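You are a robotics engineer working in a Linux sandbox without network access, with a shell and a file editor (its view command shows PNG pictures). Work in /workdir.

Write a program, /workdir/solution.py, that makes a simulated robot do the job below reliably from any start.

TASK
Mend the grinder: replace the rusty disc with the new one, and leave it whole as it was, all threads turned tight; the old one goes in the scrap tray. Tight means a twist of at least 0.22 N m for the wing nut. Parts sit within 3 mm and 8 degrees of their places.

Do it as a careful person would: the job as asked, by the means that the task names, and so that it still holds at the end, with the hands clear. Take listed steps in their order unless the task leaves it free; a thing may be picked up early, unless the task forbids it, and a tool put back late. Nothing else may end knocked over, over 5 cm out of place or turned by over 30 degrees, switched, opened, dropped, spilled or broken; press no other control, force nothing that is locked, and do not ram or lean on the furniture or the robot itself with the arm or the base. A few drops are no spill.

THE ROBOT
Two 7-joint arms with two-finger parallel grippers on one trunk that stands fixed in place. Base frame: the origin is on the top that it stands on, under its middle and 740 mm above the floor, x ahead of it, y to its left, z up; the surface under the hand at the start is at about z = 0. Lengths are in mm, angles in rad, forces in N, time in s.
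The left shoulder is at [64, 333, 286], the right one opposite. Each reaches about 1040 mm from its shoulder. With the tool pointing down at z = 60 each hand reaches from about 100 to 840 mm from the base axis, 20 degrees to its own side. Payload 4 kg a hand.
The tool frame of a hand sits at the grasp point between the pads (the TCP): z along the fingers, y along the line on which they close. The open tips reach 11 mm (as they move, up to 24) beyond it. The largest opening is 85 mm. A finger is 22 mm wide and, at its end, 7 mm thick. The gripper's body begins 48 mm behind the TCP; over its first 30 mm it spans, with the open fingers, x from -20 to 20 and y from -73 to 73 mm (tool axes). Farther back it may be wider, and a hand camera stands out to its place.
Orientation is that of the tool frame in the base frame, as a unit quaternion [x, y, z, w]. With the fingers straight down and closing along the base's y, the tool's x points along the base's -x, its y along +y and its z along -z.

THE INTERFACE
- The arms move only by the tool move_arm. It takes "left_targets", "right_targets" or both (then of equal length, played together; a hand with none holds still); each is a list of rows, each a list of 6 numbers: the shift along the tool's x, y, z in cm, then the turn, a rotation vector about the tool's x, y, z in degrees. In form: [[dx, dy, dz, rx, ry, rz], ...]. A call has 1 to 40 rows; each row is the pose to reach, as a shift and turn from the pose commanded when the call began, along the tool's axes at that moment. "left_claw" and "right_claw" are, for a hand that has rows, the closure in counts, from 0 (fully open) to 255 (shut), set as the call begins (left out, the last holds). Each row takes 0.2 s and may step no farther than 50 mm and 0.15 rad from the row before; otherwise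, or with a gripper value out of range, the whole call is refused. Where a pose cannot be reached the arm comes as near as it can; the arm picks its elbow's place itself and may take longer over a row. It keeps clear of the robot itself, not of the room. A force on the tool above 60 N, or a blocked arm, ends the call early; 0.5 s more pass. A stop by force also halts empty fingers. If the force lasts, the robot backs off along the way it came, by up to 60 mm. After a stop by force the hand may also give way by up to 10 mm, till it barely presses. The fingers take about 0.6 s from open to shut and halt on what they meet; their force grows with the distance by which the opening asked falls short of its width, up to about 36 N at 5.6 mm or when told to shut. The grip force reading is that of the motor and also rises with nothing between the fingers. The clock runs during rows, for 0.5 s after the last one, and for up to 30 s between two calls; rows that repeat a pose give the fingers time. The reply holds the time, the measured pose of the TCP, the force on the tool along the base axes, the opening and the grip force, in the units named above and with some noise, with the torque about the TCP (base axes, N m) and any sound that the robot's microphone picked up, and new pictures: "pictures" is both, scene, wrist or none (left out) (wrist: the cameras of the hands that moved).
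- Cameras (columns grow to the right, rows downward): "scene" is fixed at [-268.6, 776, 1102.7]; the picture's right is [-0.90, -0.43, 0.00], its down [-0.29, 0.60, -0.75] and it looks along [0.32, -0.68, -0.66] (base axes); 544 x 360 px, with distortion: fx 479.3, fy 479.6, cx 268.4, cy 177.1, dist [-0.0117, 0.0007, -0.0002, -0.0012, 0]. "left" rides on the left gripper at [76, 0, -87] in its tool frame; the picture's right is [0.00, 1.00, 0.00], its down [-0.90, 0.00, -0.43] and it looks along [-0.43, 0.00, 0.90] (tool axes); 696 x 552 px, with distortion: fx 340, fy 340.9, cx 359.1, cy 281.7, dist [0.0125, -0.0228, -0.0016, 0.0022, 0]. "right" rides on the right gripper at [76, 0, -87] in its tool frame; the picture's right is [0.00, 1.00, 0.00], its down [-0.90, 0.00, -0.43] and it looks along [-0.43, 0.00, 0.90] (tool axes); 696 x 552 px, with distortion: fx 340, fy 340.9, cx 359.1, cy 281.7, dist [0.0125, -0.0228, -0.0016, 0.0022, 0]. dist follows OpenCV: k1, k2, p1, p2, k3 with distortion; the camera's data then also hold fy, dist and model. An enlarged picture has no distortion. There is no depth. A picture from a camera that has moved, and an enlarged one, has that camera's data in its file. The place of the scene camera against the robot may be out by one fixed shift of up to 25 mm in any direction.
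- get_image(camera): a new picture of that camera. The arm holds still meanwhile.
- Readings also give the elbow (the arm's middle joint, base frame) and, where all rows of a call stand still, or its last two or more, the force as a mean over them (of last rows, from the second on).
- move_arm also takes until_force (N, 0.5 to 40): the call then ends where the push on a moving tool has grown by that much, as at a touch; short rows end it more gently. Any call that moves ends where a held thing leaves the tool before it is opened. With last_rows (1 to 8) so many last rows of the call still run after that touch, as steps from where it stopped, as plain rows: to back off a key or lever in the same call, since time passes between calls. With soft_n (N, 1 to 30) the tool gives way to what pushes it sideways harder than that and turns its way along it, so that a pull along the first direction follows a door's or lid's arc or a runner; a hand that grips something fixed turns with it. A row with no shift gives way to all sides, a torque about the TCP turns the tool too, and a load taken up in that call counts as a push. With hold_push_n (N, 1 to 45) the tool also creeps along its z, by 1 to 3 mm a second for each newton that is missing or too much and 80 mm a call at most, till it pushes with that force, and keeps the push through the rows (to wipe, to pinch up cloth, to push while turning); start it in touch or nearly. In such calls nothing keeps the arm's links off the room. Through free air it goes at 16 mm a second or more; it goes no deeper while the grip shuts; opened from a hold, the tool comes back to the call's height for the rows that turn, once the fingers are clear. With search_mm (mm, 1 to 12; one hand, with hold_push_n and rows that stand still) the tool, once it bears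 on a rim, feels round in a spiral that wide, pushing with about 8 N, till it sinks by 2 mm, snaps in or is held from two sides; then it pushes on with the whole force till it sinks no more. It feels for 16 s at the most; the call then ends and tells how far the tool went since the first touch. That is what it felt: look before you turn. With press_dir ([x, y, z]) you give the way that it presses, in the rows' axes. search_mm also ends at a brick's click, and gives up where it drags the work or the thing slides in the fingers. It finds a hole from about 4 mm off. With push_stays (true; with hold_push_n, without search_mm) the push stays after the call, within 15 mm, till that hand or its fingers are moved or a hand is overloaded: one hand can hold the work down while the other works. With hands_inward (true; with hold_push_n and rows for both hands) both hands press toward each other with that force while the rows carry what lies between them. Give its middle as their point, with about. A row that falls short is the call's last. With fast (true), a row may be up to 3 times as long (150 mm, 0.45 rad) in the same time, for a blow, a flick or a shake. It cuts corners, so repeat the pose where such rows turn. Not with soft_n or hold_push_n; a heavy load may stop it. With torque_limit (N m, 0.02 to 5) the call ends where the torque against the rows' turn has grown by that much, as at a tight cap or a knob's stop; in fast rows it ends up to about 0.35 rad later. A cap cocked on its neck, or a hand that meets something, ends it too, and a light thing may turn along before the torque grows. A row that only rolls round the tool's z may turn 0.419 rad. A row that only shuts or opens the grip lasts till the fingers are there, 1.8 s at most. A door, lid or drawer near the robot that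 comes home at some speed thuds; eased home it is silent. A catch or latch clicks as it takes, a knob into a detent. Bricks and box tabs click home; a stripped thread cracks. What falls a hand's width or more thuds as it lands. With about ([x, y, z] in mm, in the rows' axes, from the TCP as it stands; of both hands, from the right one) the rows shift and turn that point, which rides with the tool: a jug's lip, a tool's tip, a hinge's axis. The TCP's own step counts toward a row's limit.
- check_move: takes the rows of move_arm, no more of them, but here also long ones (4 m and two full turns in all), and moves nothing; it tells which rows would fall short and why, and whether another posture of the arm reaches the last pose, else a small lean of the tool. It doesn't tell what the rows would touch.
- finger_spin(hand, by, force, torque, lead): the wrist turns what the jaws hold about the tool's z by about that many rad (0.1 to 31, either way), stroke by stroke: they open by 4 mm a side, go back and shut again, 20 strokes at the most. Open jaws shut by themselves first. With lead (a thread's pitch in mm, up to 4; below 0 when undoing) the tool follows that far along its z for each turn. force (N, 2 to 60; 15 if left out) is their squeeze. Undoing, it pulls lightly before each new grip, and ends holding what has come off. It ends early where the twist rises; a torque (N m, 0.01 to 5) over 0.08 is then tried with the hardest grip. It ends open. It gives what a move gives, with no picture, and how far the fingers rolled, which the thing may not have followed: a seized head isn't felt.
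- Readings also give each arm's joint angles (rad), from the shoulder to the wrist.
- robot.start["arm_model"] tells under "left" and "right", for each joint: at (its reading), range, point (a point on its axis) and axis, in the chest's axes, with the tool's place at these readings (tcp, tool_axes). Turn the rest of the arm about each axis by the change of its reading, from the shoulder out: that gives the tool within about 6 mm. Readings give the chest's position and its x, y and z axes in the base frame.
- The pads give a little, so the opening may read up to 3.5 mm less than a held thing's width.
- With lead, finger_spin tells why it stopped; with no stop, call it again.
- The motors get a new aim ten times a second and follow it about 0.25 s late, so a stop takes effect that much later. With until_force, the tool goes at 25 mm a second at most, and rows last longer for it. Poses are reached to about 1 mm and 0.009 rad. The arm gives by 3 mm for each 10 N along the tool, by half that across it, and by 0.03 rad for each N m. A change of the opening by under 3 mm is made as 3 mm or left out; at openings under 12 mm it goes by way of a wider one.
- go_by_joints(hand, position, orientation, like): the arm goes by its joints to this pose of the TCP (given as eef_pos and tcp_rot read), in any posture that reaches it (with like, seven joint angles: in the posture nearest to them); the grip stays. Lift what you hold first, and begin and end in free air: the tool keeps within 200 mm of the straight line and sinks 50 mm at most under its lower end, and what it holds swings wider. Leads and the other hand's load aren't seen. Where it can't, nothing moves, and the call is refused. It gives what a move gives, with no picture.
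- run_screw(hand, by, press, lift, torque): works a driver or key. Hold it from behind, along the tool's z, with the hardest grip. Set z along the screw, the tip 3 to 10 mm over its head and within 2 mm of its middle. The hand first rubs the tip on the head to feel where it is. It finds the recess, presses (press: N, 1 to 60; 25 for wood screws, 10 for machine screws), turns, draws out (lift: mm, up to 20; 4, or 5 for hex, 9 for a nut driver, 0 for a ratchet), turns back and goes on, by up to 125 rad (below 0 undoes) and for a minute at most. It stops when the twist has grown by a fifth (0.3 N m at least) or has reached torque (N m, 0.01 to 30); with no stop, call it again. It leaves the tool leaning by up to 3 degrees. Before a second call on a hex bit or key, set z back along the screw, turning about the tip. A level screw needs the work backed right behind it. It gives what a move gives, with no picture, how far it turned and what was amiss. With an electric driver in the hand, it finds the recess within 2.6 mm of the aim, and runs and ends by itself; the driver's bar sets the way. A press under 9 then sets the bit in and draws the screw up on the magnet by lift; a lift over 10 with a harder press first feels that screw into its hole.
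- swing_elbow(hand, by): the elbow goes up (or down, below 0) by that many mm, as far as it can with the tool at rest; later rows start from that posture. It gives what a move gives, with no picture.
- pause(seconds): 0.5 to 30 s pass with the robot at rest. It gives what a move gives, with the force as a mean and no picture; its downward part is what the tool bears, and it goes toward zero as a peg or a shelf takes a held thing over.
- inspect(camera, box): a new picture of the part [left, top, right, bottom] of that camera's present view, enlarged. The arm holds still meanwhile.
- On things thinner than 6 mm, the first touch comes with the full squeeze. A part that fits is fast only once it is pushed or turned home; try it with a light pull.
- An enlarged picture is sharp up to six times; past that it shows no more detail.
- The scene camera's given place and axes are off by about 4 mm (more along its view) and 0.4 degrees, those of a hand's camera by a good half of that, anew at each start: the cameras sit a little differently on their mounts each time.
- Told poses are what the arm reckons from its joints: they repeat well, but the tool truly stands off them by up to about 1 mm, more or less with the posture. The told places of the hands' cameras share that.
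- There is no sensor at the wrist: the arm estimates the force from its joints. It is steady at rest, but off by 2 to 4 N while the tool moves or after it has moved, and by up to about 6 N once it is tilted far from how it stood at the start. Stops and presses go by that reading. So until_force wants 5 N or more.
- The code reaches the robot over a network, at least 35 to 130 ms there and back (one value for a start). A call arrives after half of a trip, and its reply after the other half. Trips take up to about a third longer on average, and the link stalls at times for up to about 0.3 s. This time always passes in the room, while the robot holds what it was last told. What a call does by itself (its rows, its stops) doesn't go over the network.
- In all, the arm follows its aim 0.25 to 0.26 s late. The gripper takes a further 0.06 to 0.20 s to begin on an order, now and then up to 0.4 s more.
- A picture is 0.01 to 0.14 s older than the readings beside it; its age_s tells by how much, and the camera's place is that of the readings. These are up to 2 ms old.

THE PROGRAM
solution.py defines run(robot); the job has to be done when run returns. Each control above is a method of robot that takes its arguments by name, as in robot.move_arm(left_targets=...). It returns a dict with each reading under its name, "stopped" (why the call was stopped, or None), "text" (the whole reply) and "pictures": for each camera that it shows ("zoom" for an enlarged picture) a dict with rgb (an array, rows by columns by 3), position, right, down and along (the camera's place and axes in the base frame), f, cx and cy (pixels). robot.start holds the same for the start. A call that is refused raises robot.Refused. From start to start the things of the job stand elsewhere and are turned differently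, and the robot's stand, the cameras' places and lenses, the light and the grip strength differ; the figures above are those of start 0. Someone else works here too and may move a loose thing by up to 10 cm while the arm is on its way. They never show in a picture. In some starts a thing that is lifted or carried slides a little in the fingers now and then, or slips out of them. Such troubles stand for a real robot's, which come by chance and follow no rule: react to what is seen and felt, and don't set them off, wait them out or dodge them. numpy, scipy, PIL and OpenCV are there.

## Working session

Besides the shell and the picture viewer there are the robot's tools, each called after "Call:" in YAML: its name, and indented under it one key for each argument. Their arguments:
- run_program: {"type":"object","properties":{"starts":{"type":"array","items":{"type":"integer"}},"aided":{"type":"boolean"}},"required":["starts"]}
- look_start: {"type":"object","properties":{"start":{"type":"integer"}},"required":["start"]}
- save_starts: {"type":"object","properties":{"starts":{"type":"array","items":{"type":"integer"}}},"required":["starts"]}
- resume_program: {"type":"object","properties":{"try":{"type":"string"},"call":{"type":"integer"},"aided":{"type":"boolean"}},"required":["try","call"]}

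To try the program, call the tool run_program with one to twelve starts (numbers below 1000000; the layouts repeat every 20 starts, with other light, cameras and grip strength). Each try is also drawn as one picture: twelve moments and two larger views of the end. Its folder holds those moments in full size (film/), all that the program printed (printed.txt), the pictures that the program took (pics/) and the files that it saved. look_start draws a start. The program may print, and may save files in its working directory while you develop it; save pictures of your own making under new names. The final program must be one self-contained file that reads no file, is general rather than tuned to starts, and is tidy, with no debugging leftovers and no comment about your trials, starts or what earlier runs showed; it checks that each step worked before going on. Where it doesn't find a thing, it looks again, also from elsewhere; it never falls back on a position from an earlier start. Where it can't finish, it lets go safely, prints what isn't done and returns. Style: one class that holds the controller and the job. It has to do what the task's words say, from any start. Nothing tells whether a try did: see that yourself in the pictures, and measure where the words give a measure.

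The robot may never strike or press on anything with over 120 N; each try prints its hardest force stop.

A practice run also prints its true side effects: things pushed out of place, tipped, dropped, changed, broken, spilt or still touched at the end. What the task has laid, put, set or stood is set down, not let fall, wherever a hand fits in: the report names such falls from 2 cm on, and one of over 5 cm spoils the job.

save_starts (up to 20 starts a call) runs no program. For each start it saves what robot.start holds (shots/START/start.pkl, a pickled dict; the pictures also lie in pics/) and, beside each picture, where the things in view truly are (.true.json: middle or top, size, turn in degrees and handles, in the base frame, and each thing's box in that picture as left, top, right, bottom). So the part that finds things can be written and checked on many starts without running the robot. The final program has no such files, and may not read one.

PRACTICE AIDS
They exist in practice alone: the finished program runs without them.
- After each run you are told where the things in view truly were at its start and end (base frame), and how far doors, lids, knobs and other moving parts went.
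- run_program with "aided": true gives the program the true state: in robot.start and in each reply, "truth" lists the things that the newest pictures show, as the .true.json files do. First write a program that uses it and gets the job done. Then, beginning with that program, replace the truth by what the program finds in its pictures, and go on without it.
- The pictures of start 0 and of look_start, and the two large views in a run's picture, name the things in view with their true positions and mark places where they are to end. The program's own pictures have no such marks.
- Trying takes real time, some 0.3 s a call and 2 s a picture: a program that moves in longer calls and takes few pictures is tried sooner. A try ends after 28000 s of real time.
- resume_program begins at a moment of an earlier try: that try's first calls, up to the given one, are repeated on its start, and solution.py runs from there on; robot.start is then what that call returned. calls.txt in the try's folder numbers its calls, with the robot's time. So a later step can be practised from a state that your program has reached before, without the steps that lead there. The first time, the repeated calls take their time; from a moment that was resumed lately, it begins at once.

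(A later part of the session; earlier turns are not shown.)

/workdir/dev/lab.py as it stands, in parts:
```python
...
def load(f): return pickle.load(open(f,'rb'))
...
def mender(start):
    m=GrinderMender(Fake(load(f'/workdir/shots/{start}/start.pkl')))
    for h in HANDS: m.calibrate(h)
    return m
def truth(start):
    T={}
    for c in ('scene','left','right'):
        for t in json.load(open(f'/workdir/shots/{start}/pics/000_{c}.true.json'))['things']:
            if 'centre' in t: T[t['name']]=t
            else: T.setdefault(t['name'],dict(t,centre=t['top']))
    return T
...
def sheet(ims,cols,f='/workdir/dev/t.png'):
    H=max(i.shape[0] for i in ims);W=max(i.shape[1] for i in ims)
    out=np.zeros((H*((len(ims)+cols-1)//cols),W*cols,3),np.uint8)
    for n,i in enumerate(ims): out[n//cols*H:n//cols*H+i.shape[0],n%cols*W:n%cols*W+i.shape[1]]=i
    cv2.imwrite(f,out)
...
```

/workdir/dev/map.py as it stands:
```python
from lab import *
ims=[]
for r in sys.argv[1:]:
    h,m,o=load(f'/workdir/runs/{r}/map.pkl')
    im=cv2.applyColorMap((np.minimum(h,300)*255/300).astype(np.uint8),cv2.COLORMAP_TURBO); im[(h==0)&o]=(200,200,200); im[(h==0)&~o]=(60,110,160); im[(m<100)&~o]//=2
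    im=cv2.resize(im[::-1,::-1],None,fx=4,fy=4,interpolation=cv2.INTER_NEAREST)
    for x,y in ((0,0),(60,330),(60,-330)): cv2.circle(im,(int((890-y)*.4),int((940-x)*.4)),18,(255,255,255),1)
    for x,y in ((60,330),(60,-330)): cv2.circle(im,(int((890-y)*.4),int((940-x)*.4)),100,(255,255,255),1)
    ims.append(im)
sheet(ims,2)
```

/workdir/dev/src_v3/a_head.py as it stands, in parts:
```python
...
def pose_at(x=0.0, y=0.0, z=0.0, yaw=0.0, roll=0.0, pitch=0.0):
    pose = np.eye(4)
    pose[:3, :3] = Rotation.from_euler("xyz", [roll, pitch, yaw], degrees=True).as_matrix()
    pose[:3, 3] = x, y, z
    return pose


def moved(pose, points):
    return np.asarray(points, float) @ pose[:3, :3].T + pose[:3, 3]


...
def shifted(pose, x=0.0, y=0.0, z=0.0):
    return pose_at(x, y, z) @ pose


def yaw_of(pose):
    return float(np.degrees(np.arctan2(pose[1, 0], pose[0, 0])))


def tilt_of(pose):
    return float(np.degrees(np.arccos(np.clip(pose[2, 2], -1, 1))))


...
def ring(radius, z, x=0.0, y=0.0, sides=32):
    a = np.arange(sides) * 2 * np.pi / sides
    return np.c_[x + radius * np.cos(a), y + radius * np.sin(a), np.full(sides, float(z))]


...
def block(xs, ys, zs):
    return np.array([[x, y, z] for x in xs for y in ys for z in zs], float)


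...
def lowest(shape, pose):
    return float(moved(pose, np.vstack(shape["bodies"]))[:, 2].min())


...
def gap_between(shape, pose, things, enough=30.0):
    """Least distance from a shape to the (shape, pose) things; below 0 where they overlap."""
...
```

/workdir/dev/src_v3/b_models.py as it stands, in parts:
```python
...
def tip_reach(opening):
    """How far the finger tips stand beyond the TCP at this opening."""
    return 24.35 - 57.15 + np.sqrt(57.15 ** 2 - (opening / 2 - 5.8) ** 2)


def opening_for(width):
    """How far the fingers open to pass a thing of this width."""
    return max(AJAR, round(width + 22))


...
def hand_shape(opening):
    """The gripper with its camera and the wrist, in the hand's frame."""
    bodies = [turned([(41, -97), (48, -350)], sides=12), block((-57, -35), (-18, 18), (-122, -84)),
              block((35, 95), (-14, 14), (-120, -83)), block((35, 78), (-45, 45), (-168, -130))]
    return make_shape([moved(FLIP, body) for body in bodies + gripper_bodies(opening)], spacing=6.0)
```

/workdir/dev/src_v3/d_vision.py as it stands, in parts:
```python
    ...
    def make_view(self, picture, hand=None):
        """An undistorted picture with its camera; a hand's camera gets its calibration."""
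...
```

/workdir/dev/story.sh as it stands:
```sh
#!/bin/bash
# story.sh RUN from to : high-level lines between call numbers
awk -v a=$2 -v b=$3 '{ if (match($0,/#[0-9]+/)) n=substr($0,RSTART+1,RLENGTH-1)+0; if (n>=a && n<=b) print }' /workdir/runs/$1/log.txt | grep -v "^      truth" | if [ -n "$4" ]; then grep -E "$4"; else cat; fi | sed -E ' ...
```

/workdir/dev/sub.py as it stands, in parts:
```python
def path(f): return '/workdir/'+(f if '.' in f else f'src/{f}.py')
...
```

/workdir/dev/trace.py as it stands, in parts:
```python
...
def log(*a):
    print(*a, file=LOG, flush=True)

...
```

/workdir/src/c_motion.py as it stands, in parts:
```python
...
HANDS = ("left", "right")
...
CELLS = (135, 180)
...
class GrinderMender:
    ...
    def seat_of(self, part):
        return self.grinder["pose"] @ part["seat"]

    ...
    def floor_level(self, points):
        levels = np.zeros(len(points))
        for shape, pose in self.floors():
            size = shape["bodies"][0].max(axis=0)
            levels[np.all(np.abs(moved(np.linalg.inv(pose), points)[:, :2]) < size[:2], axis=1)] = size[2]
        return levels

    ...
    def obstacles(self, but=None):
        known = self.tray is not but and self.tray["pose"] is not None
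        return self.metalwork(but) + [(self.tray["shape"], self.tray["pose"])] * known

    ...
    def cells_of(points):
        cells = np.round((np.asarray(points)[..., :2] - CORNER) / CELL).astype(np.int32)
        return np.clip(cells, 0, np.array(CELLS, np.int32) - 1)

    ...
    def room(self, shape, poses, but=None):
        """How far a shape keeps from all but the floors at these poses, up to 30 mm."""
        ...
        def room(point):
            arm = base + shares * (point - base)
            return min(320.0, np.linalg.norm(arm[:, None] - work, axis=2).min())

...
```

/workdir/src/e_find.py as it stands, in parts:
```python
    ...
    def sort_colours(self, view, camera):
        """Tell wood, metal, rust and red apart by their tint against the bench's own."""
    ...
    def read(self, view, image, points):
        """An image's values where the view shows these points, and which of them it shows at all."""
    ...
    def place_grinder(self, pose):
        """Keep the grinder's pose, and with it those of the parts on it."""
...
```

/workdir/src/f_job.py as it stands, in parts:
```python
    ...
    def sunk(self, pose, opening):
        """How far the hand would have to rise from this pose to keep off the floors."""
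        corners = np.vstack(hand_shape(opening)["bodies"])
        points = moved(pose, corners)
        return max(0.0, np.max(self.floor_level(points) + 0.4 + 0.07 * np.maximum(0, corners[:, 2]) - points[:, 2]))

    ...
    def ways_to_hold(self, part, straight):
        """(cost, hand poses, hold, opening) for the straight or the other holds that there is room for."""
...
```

```bash
cd /workdir && cat > dev/chk.sh <<'E'
#!/bin/bash
# chk.sh RUN from to regex : story with shortened check texts
/workdir/dev/story.sh $1 $2 $3 "$4" 400 | sed -E 's/(right|left) hand would fall short: //; s/_targets//; s/row [0-9, ]+\(/(/; s/ \(1 is at the shoulder\)//; s/; it does with.*/ LEAN/; s/no clear posture reaches the last pose from here/NOPOST/; s/another posture of the arm reaches the last pose/OTHER/; s/hardest press of base, trunk or arm so far: [0-9]+ N//; s/ F[-0-9., ]+ o/ o/; s/; the commanded pose is now.*//' | cut -c1-${5:-150}
E
chmod +x dev/chk.sh; EL=1 dev/chk.sh 021_start83 0 2000 "leant" 260; dev/chk.sh 021_start83 235 290 "check |hold \(|^set_down|^approach|!! app|^find|^sight|support" | head -40
```

```text
 #124 t270.6 l 12  (604.3 179.9 65.4 | r1.7 p61.0 y-112.1) o41.6 el[269, -8, 426] the left forearm leant on something, up to 8 N
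 #126 t276.0 l 24 uf14 (634.0 249.1 35.4 | r3.2 p61.1 y-111.0) o41.6 el[300, 7, 408] the left forearm leant on something, up to 8 N
 #127 t277.8 l 6 uf6 (635.4 246.1 27.9 | r3.7 p60.7 y-110.5) o41.6 el[301, 6, 403] the left forearm leant on something, up to 15 N
 #128 t278.9 l 1 c88 (634.1 248.8 24.7 | r2.6 p60.7 y-111.5) o55.7 el[303, 6, 401] the left forearm leant on something, up to 14 N
 hold (606.6 272.6 26.1 | r-0.1 p-18.0 y-93.8) 21.5 False
sight t433.5 #235 nut
 #236 support 0.92 at (617.3 265.1 7.1 | r90.0 p-17.9 y-93.6)
 #239 support 0.92 at (617.2 264.6 7.1 | r90.0 p-17.9 y-93.6)
 #251 support 0.91 at (-1.4 10.0 -18.6 | r92.0 p1.3 y4.2)
set_down t458.8 #255 (580.0 240.0 18.3 | r115.0 p0.0 y159.5)
 #256 support 0.91 at (-1.8 10.0 -18.1 | r92.2 p1.8 y4.7)
sight t468.8 #261 nut
 #262 support 0.26 at (576.7 233.9 12.0 | r119.0 p-0.0 y160.5)
 #264 support 0.88 at (581.6 243.2 11.7 | r119.0 p0.0 y161.3)
 #264 support 0.36 at (583.7 250.2 -0.1 | r-0.0 p-0.0 y164.5)
 #264 support 0.36 at (583.8 250.1 -0.1 | r0.0 p0.0 y-15.5)
 #264 support 0.88 at (581.6 243.2 11.7 | r119.0 p0.0 y161.3)
 #264 support 0.33 at (591.1 266.1 11.8 | r119.0 p0.0 y-24.6)
 #264 support 0.59 at (581.1 245.3 8.2 | r90.0 p-18.0 y151.6)
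 #264 support 0.34 at (590.9 264.5 8.1 | r90.0 p-18.0 y-24.3)
 #264 support 0.54 at (584.1 243.6 8.0 | r90.0 p18.0 y159.2)
 #264 support 0.28 at (590.4 264.5 8.2 | r90.0 p18.0 y-20.9)
 #264 support 0.41 at (584.8 256.5 21.2 | r180.0 p0.0 y151.0)
 #264 support 0.41 at (584.8 256.5 21.2 | r-180.0 p-0.0 y-28.9)
approach t468.8 #264 nut (308.9 224.3 141.0 | r0.0 p0.0 y-134.9)
!! approach: neither hand gets at the nut
find t477.4 #266 nut
sight t505.2 #277 nut 
 #278 support 0.89 at (581.4 243.2 11.4 | r119.0 p0.1 y161.5)
approach t505.2 #278 nut (308.9 224.3 141.0 | r0.0 p0.0 y-134.9)
!! approach: neither hand gets at the nut
find t511.6 #280 nut
```

```bash
cd /workdir && for r in 021_start83 021_start86; do echo $r; awk '{ if (match($0,/#[0-9]+/)) n=substr($0,RSTART+1,RLENGTH-1)+0; if (match($0,/leaflet \[[^]]*\] y[-0-9.]+/)) {s=substr($0,RSTART,RLENGTH); if (s!=l) print n, s; l=s} }' runs/$r/log.txt | head -8; done; cd dev; cat > /tmp/t.py <<'E'
import sys; sys.path.insert(0,'/workdir/dev')
from lab import *
m=mender(3); m.clutter,m.margins,m.covered=load('/workdir/runs/021_start83/map.pkl'); m.hand='left'
m.place_grinder(pose_at(360,275,0,-135)); m.tray['pose']=pose_at(531,448,0,-114)
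n=m.nuts[0]; n['mounted']=False; n['pose']=pose_at(581.6,243.2,11.7,161.3,119)
print(lowest(n['shape'],n['pose']))
for z in (0,-.4,.4,-1):
    n['pose']=pose_at(581.6,243.2,11.7+z,161.3,119)
    print([(round(w[0]),round(tilt_of(w[1][1]))) for w in m.ways_to_hold(n,False)])
E
python3 /tmp/t.py; cd ..; dev/chk.sh 021_start83 262 282 "#2[0-9]+ t|check" 
```

```text
021_start83
16 leaflet [237.0, -75.0, 133.0] y-143.0
131 leaflet [235.0, -36.0, 133.0] y-135.0
713 leaflet [278.0, -93.0, 133.0] y-149.0
021_start86
16 leaflet [661.0, -106.0, 133.0] y-33.0
1703 leaflet [670.0, -88.0, 133.0] y-30.0
-0.2977223081471596
[]
[]
[]
[]
 #265 t471.9 l 1 c49 (598.6 286.3 110.5 | r22.9 p0.1 y154.6) o68.8 
 #266 t477.4 l 24 uf22 (608.5 307.0 165.0 | r22.9 p0.1 y154.6) o68.8 
 #268 t482.2 l 21 c0 (579.5 240.3 379.4 | r0.2 p0.1 y50.1) o84.8 
 #271 t486.4 l 17 c0 (579.4 240.6 379.9 | r-0.1 p-0.0 y170.2) o84.8 
 #274 t490.5 l 17 c0 (579.6 240.5 379.7 | r0.0 p0.2 y-69.9) o84.8 
 #277 t505.2 l 20 c0 (640.8 242.9 122.7 | r-0.1 p-0.1 y179.9) o84.8 
 #279 t506.3 l 1 c0 (640.9 243.1 123.2 | r-0.1 p-0.0 y179.9) o84.8 
 #280 t511.6 l 24 uf22 (640.7 244.1 182.8 | r-0.1 p-0.0 y179.9) o84.8 
 #282 t516.4 l 21 c0 (579.4 240.6 379.5 | r-0.0 p-0.1 y50.2) o84.8 
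```

```bash
cd /workdir/dev; cat >> /tmp/t.py <<'E'
c=m.cells_of([581,243]); print(m.clutter[c[0]-6:c[0]+7,c[1]-6:c[1]+7].astype(int).max(), m.margins[c[0],c[1]])
n['pose']=pose_at(581.6,243.2,11.7,161.3,119)
for h in n['holds']:
    ideal=n['pose']@h['pose']; w=h['width']
    if h['straight'] or tilt_of(ideal)>20: continue
    op=opening_for(w); r=max(m.sunk(ideal,round(w)),m.sunk(ideal,op)); pose=shifted(ideal,z=r)
    print(w,round(tilt_of(ideal)),round(r,1),moved(np.linalg.inv(pose)@n['pose'],h['point'])+[0,0,tip_reach(w)],round(gap_between(hand_shape(op),pose,[(n['shape'],n['pose'])],2),1),round(m.room(hand_shape(op),[pose],n),1))
E
python3 /tmp/t.py | tail -14
```

```text
-0.2977223081471596
[]
[]
[]
[]
80 240.41630560342614
41.8 19 5.8 [-1.88  0.    2.53] 2.0 -27.4
41.8 9 4.9 [-0.77  0.    3.12] 2.0 -27.2
41.8 1 4.1 [0.07 0.   3.94] 2.0 -27.1
41.8 11 5.1 [0.98 0.   2.96] 2.0 -21.7
41.8 11 5.1 [-0.98 -0.    2.96] 2.0 -21.7
41.8 1 4.1 [-0.07 -0.    3.94] 2.0 -27.1
41.8 9 4.9 [ 0.77 -0.    3.12] 2.0 -27.2
41.8 19 5.8 [ 1.88 -0.    2.53] 2.0 -27.4
```

```bash
cd /workdir; ls runs/021_start83/pics | sed -n '1,400p' | grep -v json | tr '\n' ' ' | cut -c1-300; grep -n "^2[67][0-9] " runs/021_start83/calls.txt | head -20 | tr '\n' ';'; cd dev; python3 map.py 021_start83; python3 - <<'E'
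import cv2,glob,numpy as np
a=cv2.imread('/workdir/dev/t.png')[:, :720]
b=cv2.imread('/workdir/runs/021_start83/v0278_'+[f for f in glob.glob('/workdir/runs/021_start83/v0278_*')][0].split('v0278_')[1])
c=cv2.imread(sorted(glob.glob('/workdir/runs/021_start83/film/*.png'))[4])
r=lambda i: cv2.resize(i,(int(i.shape[1]*480/i.shape[0]),480))
cv2.imwrite('/tmp/x.png',np.hstack([r(a),r(b),r(c)]))
E
```

```text
000_left.png 000_right.png 000_scene.png 001_left.png 002_right.png 003_left.png 004_right.png 007_left.png 011_left.png 014_right.png 018_right.png 027_zoom.png 029_zoom.png 1000_right.png 1001_zoom.png 1007_right.png 1008_zoom.png 1012_zoom.png 1020_right.png 1021_zoom.png 1025_right.png 1026_zoom
260:260 467.9 s move_arm;261:261 468.8 s move_arm;262:262 468.9 s inspect;263:263 469.0 s get_image;264:264 470.0 s inspect;265:265 471.9 s move_arm;266:266 477.4 s move_arm;267:267 477.4 s check_move;268:268 482.2 s move_arm;269:269 482.2 s get_image;270:270 482.4 s check_move;271:271 486.4 s move_arm;272:272 486.4 s get_image;273:273 486.6 s check_move;274:274 490.5 s move_arm;275:275 490.6 s get_image;276:276 500.6 s check_move;277:277 505.2 s move_arm;278:278 505.2 s inspect;279:279 506.3 s move_arm;
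```

View /tmp/x.png

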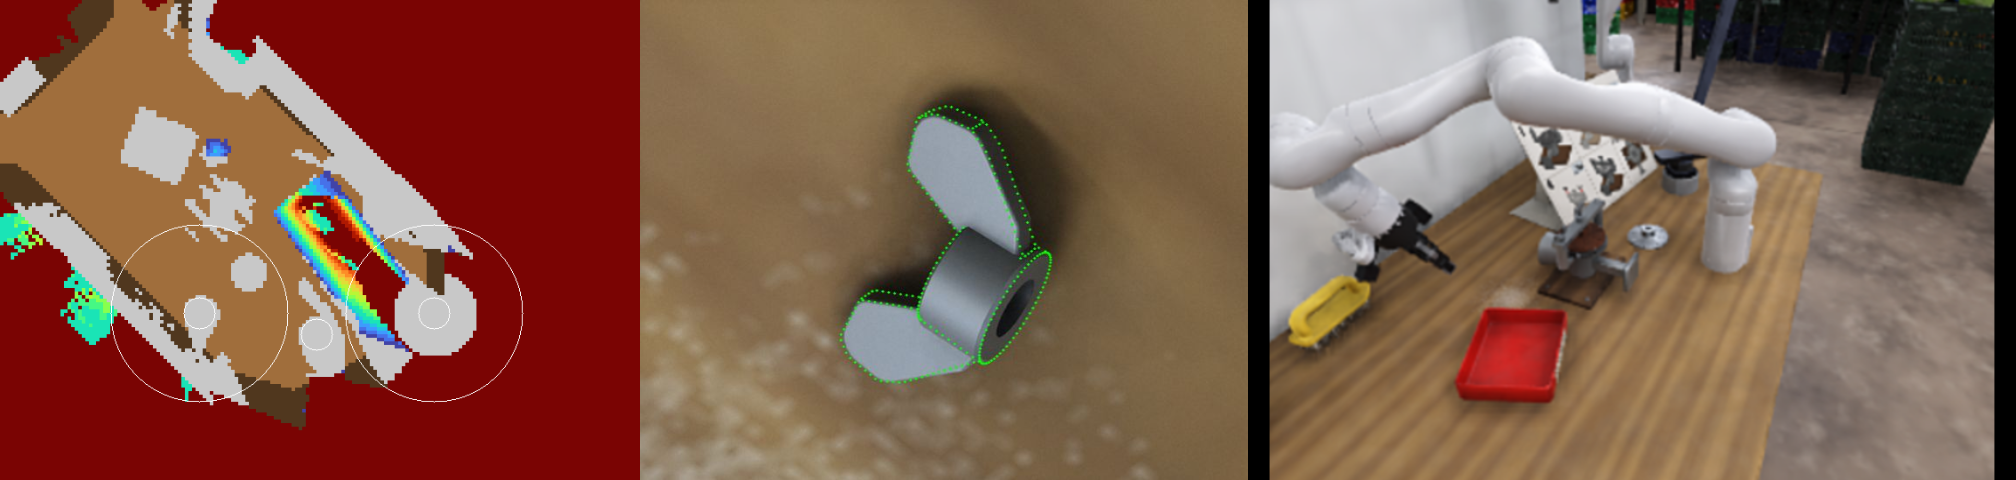

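```bash
cd /workdir/dev; cat > /tmp/t.py <<'E'
import sys; sys.path.insert(0,'/workdir/dev')
from lab import *
ims=[]
for s in range(0,40,2):
    m=mender(s); T=truth(s)
    b=T['pressure bridge']; 
    for h in HANDS:
        v=m.make_view(m.robot.start['pictures'][h],h); m.sort_colours(v,h)
        best=None
        for a in (0,180):
            G=pose_at(*b['centre'][:2],0,b['yaw']+a)
            pts=moved(G,block(np.arange(-70,71,3),np.arange(130,260,3),(0,)))
            logs=np.log(cv2.GaussianBlur(v['rgb'],(0,0),0.8)+4); t=np.stack([logs[...,0]-logs[...,1],logs[...,1]-logs[...,2],logs.mean(2)])-m.wood[h][1][:,None,None]
            vals=[m.read(v,k,pts) for k in t]; sh=vals[0][1]
            if sh.mean()<0.95 or a: continue
            X=np.array([k[0] for k in vals]).T[sh]; i=np.argsort(X[:,1])
            if X[i[15],1]<-0.12: print(s,h[0],X[i[:8]].mean(0),X[i[30:60]].mean(0),moved(np.linalg.inv(G),pts[sh][i[:60]].mean(0))[:2].round())
E
OMP_NUM_THREADS=1 python3 /tmp/t.py
```

```text
10 l [-0.23 -0.37  0.74] [-0.23 -0.37  0.74] [ 63. 218.]
10 r [-0.29 -0.44  0.41] [-0.25 -0.39  0.37] [ -1. 146.]
12 r [-0.28 -0.42  0.35] [-0.05 -0.13 -0.13] [ -9. 144.]
24 r [-0.26 -0.41  0.34] [-0.05 -0.14 -0.08] [-15. 137.]
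26 r [-0.28 -0.43  0.45] [-0.22 -0.36  0.27] [-31. 133.]
30 l [-0.23 -0.37  0.63] [-0.23 -0.37  0.64] [ 63. 204.]
30 r [-0.26 -0.43  0.4 ] [-0.25 -0.4   0.24] [  0. 135.]
32 r [-0.3  -0.45  0.5 ] [-0.28 -0.42  0.26] [ -6. 134.]
```

```bash
cd /workdir/dev; cat > /tmp/t.py <<'E'
import sys; sys.path.insert(0,'/workdir/dev')
from lab import *
ims=[]
import re
for run,pat in (('021_start83','269_left'),('021_start86',None),('021_start80',None),('021_start89',None),('020_start66',None),('020_start67',None)):
    m=mender(0); m.wood={}
    fs=sorted(f for f in glob.glob(f'/workdir/runs/{run}/pics/*.png') if 'zoom' not in f and 'scene' not in f)
    f=[f for f in fs if pat in f][0] if pat else fs[-4]
    rgb=cv2.imread(f)[...,::-1].astype(np.float32)
    logs=np.log(cv2.GaussianBlur(rgb,(0,0),0.8)+4); t=np.stack([logs[...,0]-logs[...,1],logs[...,1]-logs[...,2],logs.mean(2)])
    lw=(np.abs(t[0]-.3)<.2)&(np.abs(t[1]-.5)<.2)&(t[2]>3.7); red,yellow,light=t-np.median(t[:,lw],axis=1)[:,None,None]
    wood=(np.abs(red)<0.09)&(yellow>-0.11)&(yellow<0.25)&(light>-1.1)
    dust=(red<-0.01)&(red>-0.17)&(yellow<0)&(yellow>-0.27)&(light>-0.5)
    f2=lambda k: ndimage.binary_erosion(ndimage.binary_opening(k,iterations=6),iterations=2)
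    im=rgb[...,::-1].copy(); a,b=f2(wood),f2(wood|dust)
    im[b&~a]=im[b&~a]*.5+[0,128,0]; im[~b]=im[~b]*.7+[70,0,0]
    ims.append(cv2.resize(np.clip(im,0,255).astype(np.uint8),None,fx=.75,fy=.75))
sheet(ims,3)
E
OMP_NUM_THREADS=1 python3 /tmp/t.py
```

```text
Traceback (most recent call last):
  File "/tmp/t.py", line 8, in <module>
    f=[f for f in fs if pat in f][0] if pat else fs[-4]
      ~~~~~~~~~~~~~~~~~~~~~~~~~~~^^^
IndexError: list index out of range
```

View /workdir/dev/t.png

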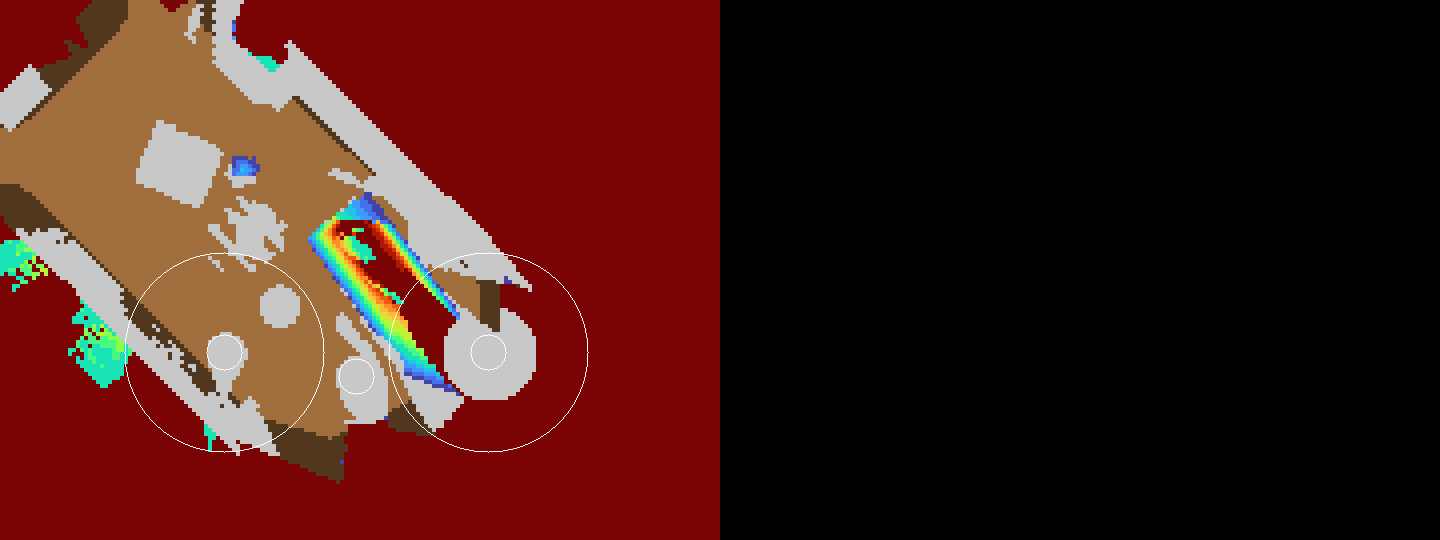

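```bash
cd /workdir/dev; ls ../runs/021_start83/pics | grep "^2[67].*png" | tr '\n' ' '; sed -i "s/f=\[f for f in fs if pat in f\]\[0\] if pat else fs\[-4\]/fs=[f for f in fs if int(os.path.basename(f).split('_')[0])>260]; f=fs[min(1,len(fs)-1)] if fs else sorted(glob.glob(f'\/workdir\/runs\/{run}\/pics\/2*right.png'))[-1]/" /tmp/t.py; OMP_NUM_THREADS=1 python3 /tmp/t.py
```

```text
262_left.png 265_left.png 268_left.png 272_zoom.png 275_zoom.png 278_zoom.png 
```

View /workdir/dev/t.png

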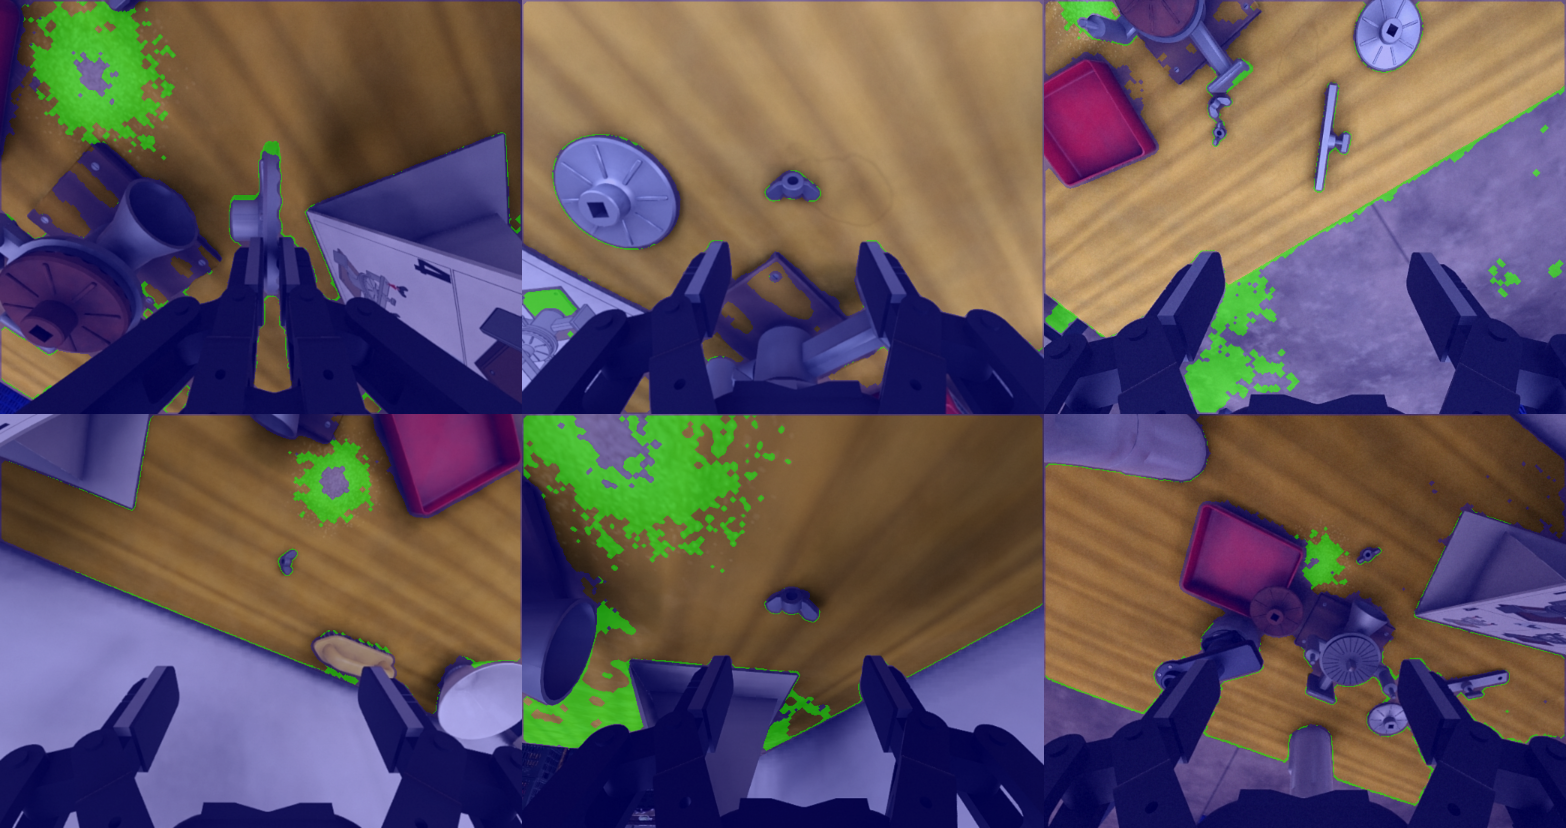

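```bash
cd /workdir; EL=1 dev/chk.sh 021_start80 116 235 "check |hold \(|^set_down|^approach|!! (app|eye|look_r|search)|^find|^sight|^hunt|^eye_on" 130 | head -24;  EL=1 dev/chk.sh 021_start80 150 200 " r [0-9]+ " 130 | head -24
```

```text
find t255.5 #120 nut
 #121 check left 31 (row 27: joint 6 at its end; short by 7.0 mm and 0.14 rad; NOPOST LEAN
eye_on t285.1 #151 nut (390.8 -251.2 12.0 | r119.0 p0.0 y140.7)
sight t298.0 #158 nut 
approach t298.0 #159 nut (224.9 -239.0 141.0 | r0.0 p0.0 y135.2)
!! approach: neither hand gets at the nut
find t299.2 #160 nut
!! look_round: the arm did not get through (too near the wall)
!! search: the arm did not get through (too near the wall)
find t332.2 #201 nut
!! look_round: the arm did not get through (too near the wall)
!! search: the arm did not get through (too near the wall)
find t340.0 #209 nut
 #150 t285.1 r 2 c0 (410.1 -199.7 380.3 | r0.2 p0.1 y-39.6) o85.2 el[149, -377, 694] 
 #153 t292.5 r 3 c0 (406.3 -211.2 365.8 | r0.1 p0.1 y-63.3) o85.2 el[135, -369, 698] 
 #154 t293.6 r 3 c0 (401.9 -221.8 352.3 | r-0.2 p0.1 y-87.0) o85.2 el[124, -362, 701] 
 #155 t294.8 r 3 c0 (397.8 -232.7 337.9 | r-0.3 p0.1 y-110.6) o85.2 el[115, -357, 702] 
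 #156 t295.9 r 3 c0 (393.6 -243.6 323.7 | r-0.1 p0.0 y-134.2) o85.2 el[107, -353, 703] 
 #157 t297.1 r 3 c0 (390.3 -250.3 284.9 | r-0.1 p-0.1 y-149.9) o85.2 el[114, -354, 702] 
 #158 t298.0 r 2 c0 (390.8 -250.7 255.0 | r-0.2 p0.1 y-149.9) o85.2 el[128, -357, 700] 
 #160 t299.2 r 1 c0 (390.9 -250.7 255.3 | r-0.1 p0.0 y-149.9) o85.2 el[128, -357, 700] 
 #162 t300.5 r 3 c0 (359.7 -268.4 255.2 | r-0.2 p0.1 y-172.9) o85.2 el[89, -346, 705] 
 #163 t301.6 r 3 c0 (327.8 -285.9 255.8 | r-0.3 p0.2 y164.4) o85.2 el[49, -332, 706] 
 #164 t302.8 r 3 c0 (296.4 -303.4 255.5 | r-0.3 p0.1 y141.2) o85.2 el[13, -317, 704] 
 #165 t303.6 r 0 {'hand': 'right', 'by': 100} (296.8 -303.2 255.4 | r-0.1 p0.1 y141.4) o85.2 el[14, -318, 704] right hand out of r
 #166 t304.7 r 3 c0 (265.1 -320.9 255.3 | r0.1 p-0.1 y118.7) o85.2 el[-18, -291, 697] 
 #167 t305.6 r 0 {'hand': 'right', 'by': 100} (265.5 -320.7 255.2 | r0.1 p-0.1 y118.9) o85.2 el[-17, -292, 698] right hand out of 
 #168 t306.7 r 3 c0 (233.9 -337.6 255.2 | r-0.3 p-0.1 y95.8) o85.2 el[-47, -260, 687] 
 #169 t307.6 r 0 {'hand': 'right', 'by': 100} (234.3 -337.5 255.2 | r-0.1 p-0.1 y96.2) o85.2 el[-46, -261, 687] right hand out of 
 #170 t308.7 r 3 c0 (202.3 -354.9 256.4 | r0.1 p-0.2 y73.0) o85.2 el[-60, -221, 674] 
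 #171 t309.7 r 2 c0 (192.6 -361.3 270.3 | r0.0 p-0.2 y65.3) o85.2 el[-65, -205, 667] 
 #174 t311.0 r 3 c0 (255.1 -382.9 269.7 | r0.1 p0.1 y86.7) o85.2 el[-15, -272, 696] 
 #175 t311.9 r 0 {'hand': 'right', 'by': 100} (254.6 -382.9 269.9 | r-0.2 p0.1 y86.5) o85.2 el[-17, -270, 695] right hand out of r
 #176 t313.0 r 3 c0 (296.6 -397.6 270.4 | r0.0 p0.0 y100.4) o85.2 el[22, -307, 704] 
 #177 t313.9 r 0 {'hand': 'right', 'by': 100} (296.5 -397.7 270.4 | r0.0 p0.0 y100.4) o85.2 el[22, -307, 704] right hand out of re
 #180 t315.3 r 3 c0 (327.5 -370.9 270.5 | r0.2 p-0.0 y123.3) o85.2 el[44, -326, 706] 
 #181 t316.4 r 3 c0 (358.9 -343.1 270.3 | r0.3 p-0.2 y145.8) o85.2 el[73, -344, 706] 
```

```bash
cd /workdir; dev/chk.sh 021_start89 275 400 "check |hold \(|^set_down|^approach|!! (app|pick|lay|eye|look_r|search)|^find|^hunt|^eye_on|left the|held at" 130 | head -30; dev/chk.sh 021_start89 615 640 "" 130 | tail -22
```

```text
eye_on t497.4 #276 nut (502.3 48.8 12.0 | r119.0 p0.0 y-169.9)
approach t509.5 #279 nut (259.9 -121.8 141.0 | r0.0 p0.0 y-89.8)
 hold (499.2 71.5 20.7 | r-0.1 p49.0 y100.8) 41.8 False
 held at True (493.4 111.5 70.2 | r118.8 p-0.3 y-168.0) grasp (-7.7 -0.1 -26.5 | r69.7 p0.5 y90.9)
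 #299 t541.0 l 28  (448.9 99.0 143.8 | r0.1 p-0.2 y-123.4) o0.0 heard: thud / stopped in (left hand): the held thing left the tool
!! lay_aside: the nut slipped out of the fingers
find t547.5 #301 nut
eye_on t562.9 #310 nut (402.0 59.3 8.3 | r90.0 p18.0 y129.0)
approach t575.9 #313 nut (259.9 -121.8 141.0 | r0.0 p0.0 y-89.8)
 hold (405.0 71.1 26.5 | r0.0 p17.8 y129.7) 21.5 False
 held at True (385.1 79.7 92.7 | r93.9 p17.0 y133.1) grasp (-0.5 10.2 -19.5 | r92.8 p-1.1 y3.4)
 #327 t595.9 l 8  (426.4 35.1 156.4 | r-0.1 p-0.0 y154.1) o0.0 heard: thud / stopped in (left hand): the held thing left the tool
!! lay_aside: the nut slipped out of the fingers
find t602.3 #329 nut
eye_on t615.7 #338 nut (364.8 -16.0 12.0 | r119.0 p0.0 y-81.3)
approach t628.1 #341 nut (259.9 -121.8 141.0 | r0.0 p0.0 y-89.8)
!! approach: neither hand gets at the nut
!! pick: neither hand gets at the nut
find t629.3 #342 nut
hunt t649.1 #360  nut 
eye_on t649.1 #360 nut (362.9 -15.5 12.2 | r-119.2 p0.5 y97.3)
approach t666.9 #363 nut (259.9 -121.8 141.0 | r0.0 p0.0 y-89.8)
!! approach: neither hand gets at the nut
!! pick: neither hand gets at the nut
find t668.2 #364 nut
hunt t687.3 #382  nut 
eye_on t687.3 #382 nut (362.9 -15.4 12.0 | r-118.4 p0.6 y97.6)
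approach t704.6 #385 nut (259.9 -121.8 141.0 | r0.0 p0.0 y-89.8)
!! approach: neither hand gets at the nut
!! pick: neither hand gets at the nut
 #631 support 0.94 at (-5.2 0.2 -49.7 | r0.3 p7.9 y-0.7)
 held at True (440.2 -3.9 11.1 | r0.2 p7.8 y93.4) grasp (-5.2 0.2 -49.7 | r0.3 p7.9 y-0.7)
!! set_down: something is in the way of the bridge
!! lay_aside: something is in the way of the bridge
Traceback (most recent call last):
 File "solution.py", line 2092, in run
 m.free_hand()
 ~~~~~~~~~~~^^
 File "solution.py", line 1862, in free_hand
 self.lay_aside()
 ~~~~~~~~~~~~~~^^
 File "solution.py", line 2003, in method
 r = getattr(GrinderMender, name)(self, *a, **k)
 File "solution.py", line 1619, in lay_aside
 return self.set_down(pose)
 ~~~~~~~~~~~~~^^^^^^
 File "solution.py", line 2003, in method
 r = getattr(GrinderMender, name)(self, *a, **k)
 File "solution.py", line 1550, in set_down
 raise RuntimeError(f"something is in the way of the {part['name']}")
RuntimeError: something is in the way of the bridge
```

```bash
cd /workdir/dev; cat > cover_test.py <<'E'
from lab import *
m=mender(9); m.clutter=np.zeros(CELLS); m.hand='right'
m.place_grinder(pose_at(400,0,0,0)); n=m.nuts[0]; n['mounted']=False; m.nuts[1]['pose']=m.seat_of(m.nuts[1])
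def job(k):
    rng=np.random.default_rng(k)
    while True:
        r=rng.uniform(30,170); a=rng.uniform(0,6.283); p=np.array([400+r*np.cos(a),r*np.sin(a),0]); i=k%4
        n['pose']=None
        pts=p+ring(21,0,sides=8); lv=m.floor_level(pts)
        if lv.min()!=lv.max(): continue
        pose=pose_at(p[0],p[1],lv[0],rng.uniform(0,360))@n['rests'][[0,1,-2,-1][i]]
        if gap_between(n['shape'],pose,m.obstacles(n))>0.5: break
    n['pose']=pose
    m.landing=lambda *a:(0,None)
    ok=2 if m.ways_to_hold(n,True) else 1 if m.ways_to_hold(n,False) else 0
    return p[0]-400,p[1],i,ok,yaw_of(pose)
if __name__=='__main__':
    from multiprocessing import Pool
    with Pool(2) as P: R=np.array(P.map(job,range(600)))
    r=np.hypot(R[:,0],R[:,1])
    for i in range(4): print(round(tilt_of(n['rests'][[0,1,-2,-1][i]])),[f"{lo}:{np.mean(R[(R[:,2]==i)&(r>=lo)&(r<lo+35),3]>0):.2f}" for lo in (30,65,100,135)])
    ims=[]
    for i in range(4):
        im=np.full((360,360,3),255,np.uint8)
        for sh in (m.frame,m.stand,m.plate):
            for b in sh['bodies']: cv2.polylines(im,[cv2.convexHull((b[:,:2]*[1,-1]+180).astype(np.int32))],True,(120,120,120))
        for x,y,_,ok,a in R[R[:,2]==i]:
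            d=12*np.array([np.cos(np.radians(a)),-np.sin(np.radians(a))]); c=np.array([x+180,180-y])
            cv2.line(im,tuple((c-d).astype(int)),tuple((c+d).astype(int)),[(0,0,255),(0,170,0),(255,0,0)][int(ok)],2)
        ims.append(im)
    sheet(ims,4)
E
time OMP_NUM_THREADS=1 python3 cover_test.py
```

```text
0 ['30:0.50', '65:0.50', '100:0.93', '135:1.00']
119 ['30:0.32', '65:0.42', '100:0.67', '135:0.94']
90 ['30:0.25', '65:0.22', '100:0.69', '135:1.00']
180 ['30:0.36', '65:0.75', '100:0.94', '135:0.98']
real	2m49.760s
user	5m34.494s
sys	0m0.081s
```

View /workdir/dev/t.png

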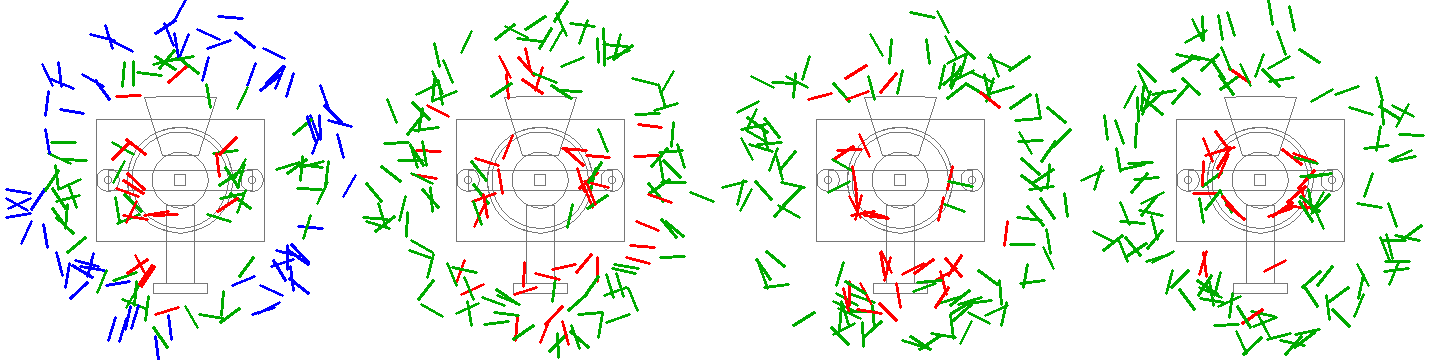

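```bash
cd /workdir; dev/chk.sh 021_start89 606 631 "held at|^set_down|#6[0-9]+ t|^sink" 130 | tail -14;  dev/chk.sh 021_start83 612 1032 "hold \(|^set_down|^approach|!! (app|pick|lay)|^eye_on|left the|held at|check |leant" 150 | uniq -f3 | head -50
```

```text
 #619 t1160.9 l 15 uf22 (549.9 188.6 79.1 | r-0.3 p-0.2 y102.5) o7.8 
 #620 t1166.3 l 24 uf22 (549.4 188.7 139.2 | r-0.3 p-0.1 y102.5) o7.8 
 held at True (549.8 187.5 89.3 | r-0.0 p0.0 y102.5) grasp (-1.3 0.2 -49.9 | r0.3 p0.1 y-0.0)
 #623 t1170.2 l 13  (439.6 0.8 135.4 | r-0.1 p-0.2 y94.1) o7.8 
 #625 t1171.2 l 1  (439.6 0.9 135.1 | r-0.1 p-0.2 y94.1) o7.8 
set_down t1171.2 #625 (440.0 0.0 0.0 | r0.0 p0.0 y94.0)
 held at True (439.6 -0.2 85.1 | r0.3 p-0.2 y94.1) grasp (-1.3 0.2 -50.0 | r0.4 p0.1 y-0.0)
 #627 t1176.7 l 24 uf14 (440.2 0.9 62.3 | r-0.2 p0.0 y94.0) o7.8 
sink t1176.7 #627  
 #628 t1178.0 l 9 uf6 (439.8 1.3 60.8 | r-0.1 p-0.1 y94.1) o7.8 stopped in (left hand): the force on the tool changed by as much a
 held at True (440.1 -3.8 11.2 | r0.2 p7.9 y93.4) grasp (-5.2 0.1 -49.6 | r0.2 p7.9 y-0.7)
sink t1178.0 #629  
 #630 t1179.5 l 8 uf9 (439.9 1.2 60.8 | r-0.1 p-0.1 y94.1) o7.8 stopped in (left hand): the force on the tool changed by as much a
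 held at True (440.2 -3.9 11.1 | r0.2 p7.8 y93.4) grasp (-5.2 0.2 -49.7 | r0.3 p7.9 y-0.7)
 hold (179.9 196.3 38.4 | r0.0 p-0.0 y-117.4) 29.7 True
approach t1160.3 #623 new disc (360.4 276.0 100.0 | r0.0 p0.0 y-134.9)
 #634 check left 19 (row 17: joint 4 at its end; short by 9.0 mm and 0.0 rad; NOPOST LEAN
 #638 check left 22 (row 20: joint 4 at its end; short by 9.0 mm and 0.0 rad; NOPOST LEAN
 #639 check left 19 (row 17: joint 4 at its end; short by 9.0 mm and 0.0 rad; NOPOST LEAN
 #640 check left 19 (row 17: joint 4 at its end; short by 7.0 mm and 0.0 rad; NOPOST LEAN
 #641 check left 19 (row 19: joint 4 at its end; short by 86.0 mm and 0.0 rad; NOPOST LEAN
 #642 check left 20 (row 20: joint 4 at its end; short by 86.0 mm and 0.0 rad; NOPOST LEAN
 #643 check left 25 (row 23: joint 4 at its end; short by 9.0 mm and 0.0 rad; NOPOST LEAN
 #644 check left 24 (row 24: joint 4 at its end; short by 86.0 mm and 0.0 rad; NOPOST LEAN
 #645 check left 29 (row 27: joint 4 at its end; short by 15.0 mm and 0.0 rad; NOPOST LEAN
 hold (179.6 195.5 40.0 | r0.0 p0.3 y-97.9) 29.7 True
 held at True (179.7 195.9 -0.1 | r0.1 p0.3 y-37.5) grasp (-0.3 0.1 -40.4 | r-0.7 p-0.1 y59.7)
eye_on t1244.0 #708 new disc (308.6 77.9 28.7 | r-180.0 p-0.0 y-1.1)
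eye_on t1272.6 #734 new disc (307.7 77.6 29.6 | r176.4 p-5.8 y-28.7)
approach t1294.6 #737 new disc (360.4 276.0 100.0 | r0.0 p0.0 y-134.9)
!! approach: neither hand gets at the new disc
eye_on t1310.8 #747 new disc (308.3 78.3 28.0 | r180.0 p-0.0 y-0.6)
eye_on t1337.0 #770 new disc (307.5 77.5 29.6 | r-176.4 p6.0 y151.4)
approach t1359.4 #773 new disc (360.4 276.0 100.0 | r0.0 p0.0 y-134.9)
!! approach: neither hand gets at the new disc
eye_on t1374.8 #783 new disc (308.2 78.0 28.1 | r180.0 p-0.0 y-0.6)
eye_on t1401.4 #806 new disc (307.5 77.5 29.6 | r173.4 p2.5 y52.2)
approach t1420.7 #809 new disc (360.4 276.0 100.0 | r0.0 p0.0 y-134.9)
 hold (255.7 82.3 35.7 | r56.6 p-6.8 y-93.6) 8.5 False
approach t1429.9 #814 new disc (360.4 276.0 100.0 | r0.0 p0.0 y-134.9)
 #815 check left 27 (row 18: joint 4 at its end; short by 1.0 mm and 0.105 rad; NOPOST LEAN
 #816 check left 25 (row 21: joint 4 at its end; short by 0.0 mm and 0.367 rad; NOPOST LEAN
 hold (258.2 98.1 33.9 | r59.5 p-5.5 y-111.7) 8.5 False
 held at True (187.1 83.3 86.3 | r165.2 p27.4 y-34.8) grasp (39.9 6.4 -10.4 | r96.3 p79.2 y9.4)
 held at True (511.7 76.3 154.5 | r105.8 p74.1 y-177.6) grasp (35.8 19.3 -4.2 | r106.5 p73.9 y35.2)
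 #867 check left 30 (row 11: joint 6, 7 at its end; short by 1.0 mm and 0.105 rad; OTHER)
 #870 check right 27 (row 26: joint 6 at its end; short by 39.0 mm and 0.524 rad; NOPOST LEAN
 #871 check right 26 (row 25: the arm is stretched; short by 79.0 mm and 1.065 rad; NOPOST)
 #872 check right 22 (row 21: joint 4 at its end; short by 87.0 mm and 1.065 rad; NOPOST)
 #873 check right 26 (row 16: joint 4 at its end; short by 10.0 mm and 0.122 rad; NOPOST)
 held at True (551.3 47.7 164.2 | r96.4 p66.7 y140.5) grasp (32.4 20.8 2.5 | r97.0 p66.7 y28.2)
 #885 check left 30 (row 11: joint 6, 7 at its end; short by 1.0 mm and 0.07 rad; OTHER)
 #886 check right 35 (row 34: joint 6 at its end; short by 33.0 mm and 0.524 rad; NOPOST LEAN
 #887 check right 30 (row 19: joint 4 at its end; short by 15.0 mm and 0.122 rad; NOPOST)
!! lay_aside: there is no free spot for the new disc
 held at True (549.6 46.2 225.1 | r96.5 p66.5 y142.9) grasp (31.8 22.5 3.5 | r97.1 p66.5 y30.5)
 held at True (211.3 120.2 163.5 | r97.7 p65.2 y-89.2) grasp (30.7 24.2 5.8 | r97.7 p65.0 y33.4)
 #901 check right 19 (row 12: joint 4 at its end; short by 7.0 mm and 0.017 rad; NOPOST)
!! lay_aside: there is no free spot for the new disc
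 held at True (204.1 131.5 234.8 | r92.4 p43.8 y-109.3) grasp (25.0 12.2 16.8 | r92.5 p43.5 y13.3)
 held at True (261.7 139.2 175.4 | r90.0 p41.3 y30.1) grasp (24.4 9.6 18.3 | r89.9 p41.4 y8.3)
 held at True (523.8 21.2 175.5 | r89.2 p38.8 y-150.4) grasp (21.1 9.5 20.1 | r89.6 p38.5 y7.6)
 held at True (475.7 139.0 171.5 | r91.8 p44.3 y-140.1) grasp (26.5 7.5 16.6 | r91.8 p44.0 y7.0)
 held at True (420.4 120.7 172.1 | r92.6 p45.7 y-171.3) grasp (27.6 5.6 14.5 | r92.5 p45.6 y2.5)
```

```bash
cd /workdir; dev/chk.sh 021_start83 828 850 "support|held at|#8[0-9]+ t" 120 | head -34; ls runs/021_start83/v08[3-6]* | head -40 | tr '\n' ' ' | sed 's/runs.021_start83.//g'
```

```text
 #828 t1448.8 r 0 {'hand': 'right', 'by': 100} (223.8 -54.5 325.9 | r-0.2 p-0.0 y162.9) o30.4 right hand out of reach, a
 #829 t1450.0 r 3 c165 (230.8 0.2 326.2 | r0.1 p-0.1 y-173.3) o30.4 
 #830 t1451.1 r 3 c165 (224.4 56.5 281.7 | r-0.2 p0.1 y-150.6) o30.4 
 #831 t1452.3 r 3 c165 (206.8 103.9 221.4 | r0.1 p0.1 y-127.2) o30.4 
 #832 t1453.5 r 3 c165 (193.2 130.5 191.4 | r7.2 p-0.3 y-111.3) o30.4 
 #833 t1454.6 r 3 c165 (193.5 130.2 192.2 | r29.8 p-2.5 y-111.4) o30.4 
 #834 t1455.8 r 3 c165 (193.9 130.0 191.7 | r52.2 p-4.3 y-111.6) o30.4 
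 #835 t1456.9 r 3 c165 (193.5 130.5 116.4 | r59.7 p-5.2 y-111.9) o30.4 
 #836 t1457.9 r 2 c165 (193.0 130.6 78.3 | r59.5 p-5.3 y-111.8) o30.4 
 #837 t1459.0 r 3  (236.6 110.3 50.2 | r59.5 p-5.3 y-111.8) o30.4 
 #838 t1459.8 r 1  (235.3 109.9 50.0 | r59.3 p-5.3 y-111.8) o30.4 
 #839 t1460.5 r 1  (234.9 109.1 49.2 | r59.3 p-5.3 y-111.8) o30.4 
 #840 support 0.61 at (306.7 78.6 31.0 | r174.4 p5.4 y70.2)
 #841 t1461.3 r 1  (235.6 106.9 50.3 | r59.5 p-5.3 y-110.0) o30.4 
 #842 t1462.1 r 1  (234.2 107.9 49.7 | r59.4 p-5.2 y-110.0) o30.4 
 #843 t1462.8 r 1  (233.9 106.8 49.5 | r59.3 p-5.3 y-110.0) o30.4 
 #844 t1466.6 r 16 uf10 (259.8 97.7 35.7 | r59.5 p-5.3 y-110.0) o30.4 
 #845 t1467.3 r 1  (259.3 97.8 35.5 | r59.3 p-5.3 y-110.0) o30.4 
 #846 t1468.1 r 1  (257.5 97.4 34.4 | r59.4 p-5.2 y-110.0) o30.4 
 #847 t1468.8 r 1  (258.5 96.2 34.2 | r59.4 p-5.2 y-110.0) o30.4 
 #848 t1469.6 r 1  (257.3 96.7 34.4 | r59.3 p-5.3 y-110.0) o30.4 
 #849 t1470.8 r 1 c255 (257.6 96.8 37.4 | r60.2 p-5.0 y-110.1) o12.8 
 #850 t1474.1 r 14 uf22 (237.8 104.8 52.8 | r59.9 p-5.2 y-110.0) o9.3 
v0840_129.jpg v0852_130.jpg v0852_131.jpg v0852_132.jpg v0852_133.jpg v0852_134.jpg v0852_135.jpg v0852_136.jpg v0852_137.jpg v0852_138.jpg v0852_139.jpg v0852_140.jpg v0852_141.jpg v0852_142.jpg v0852_143.jpg v0866_144.jpg v0866_145.jpg v0866_146.jpg 
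```

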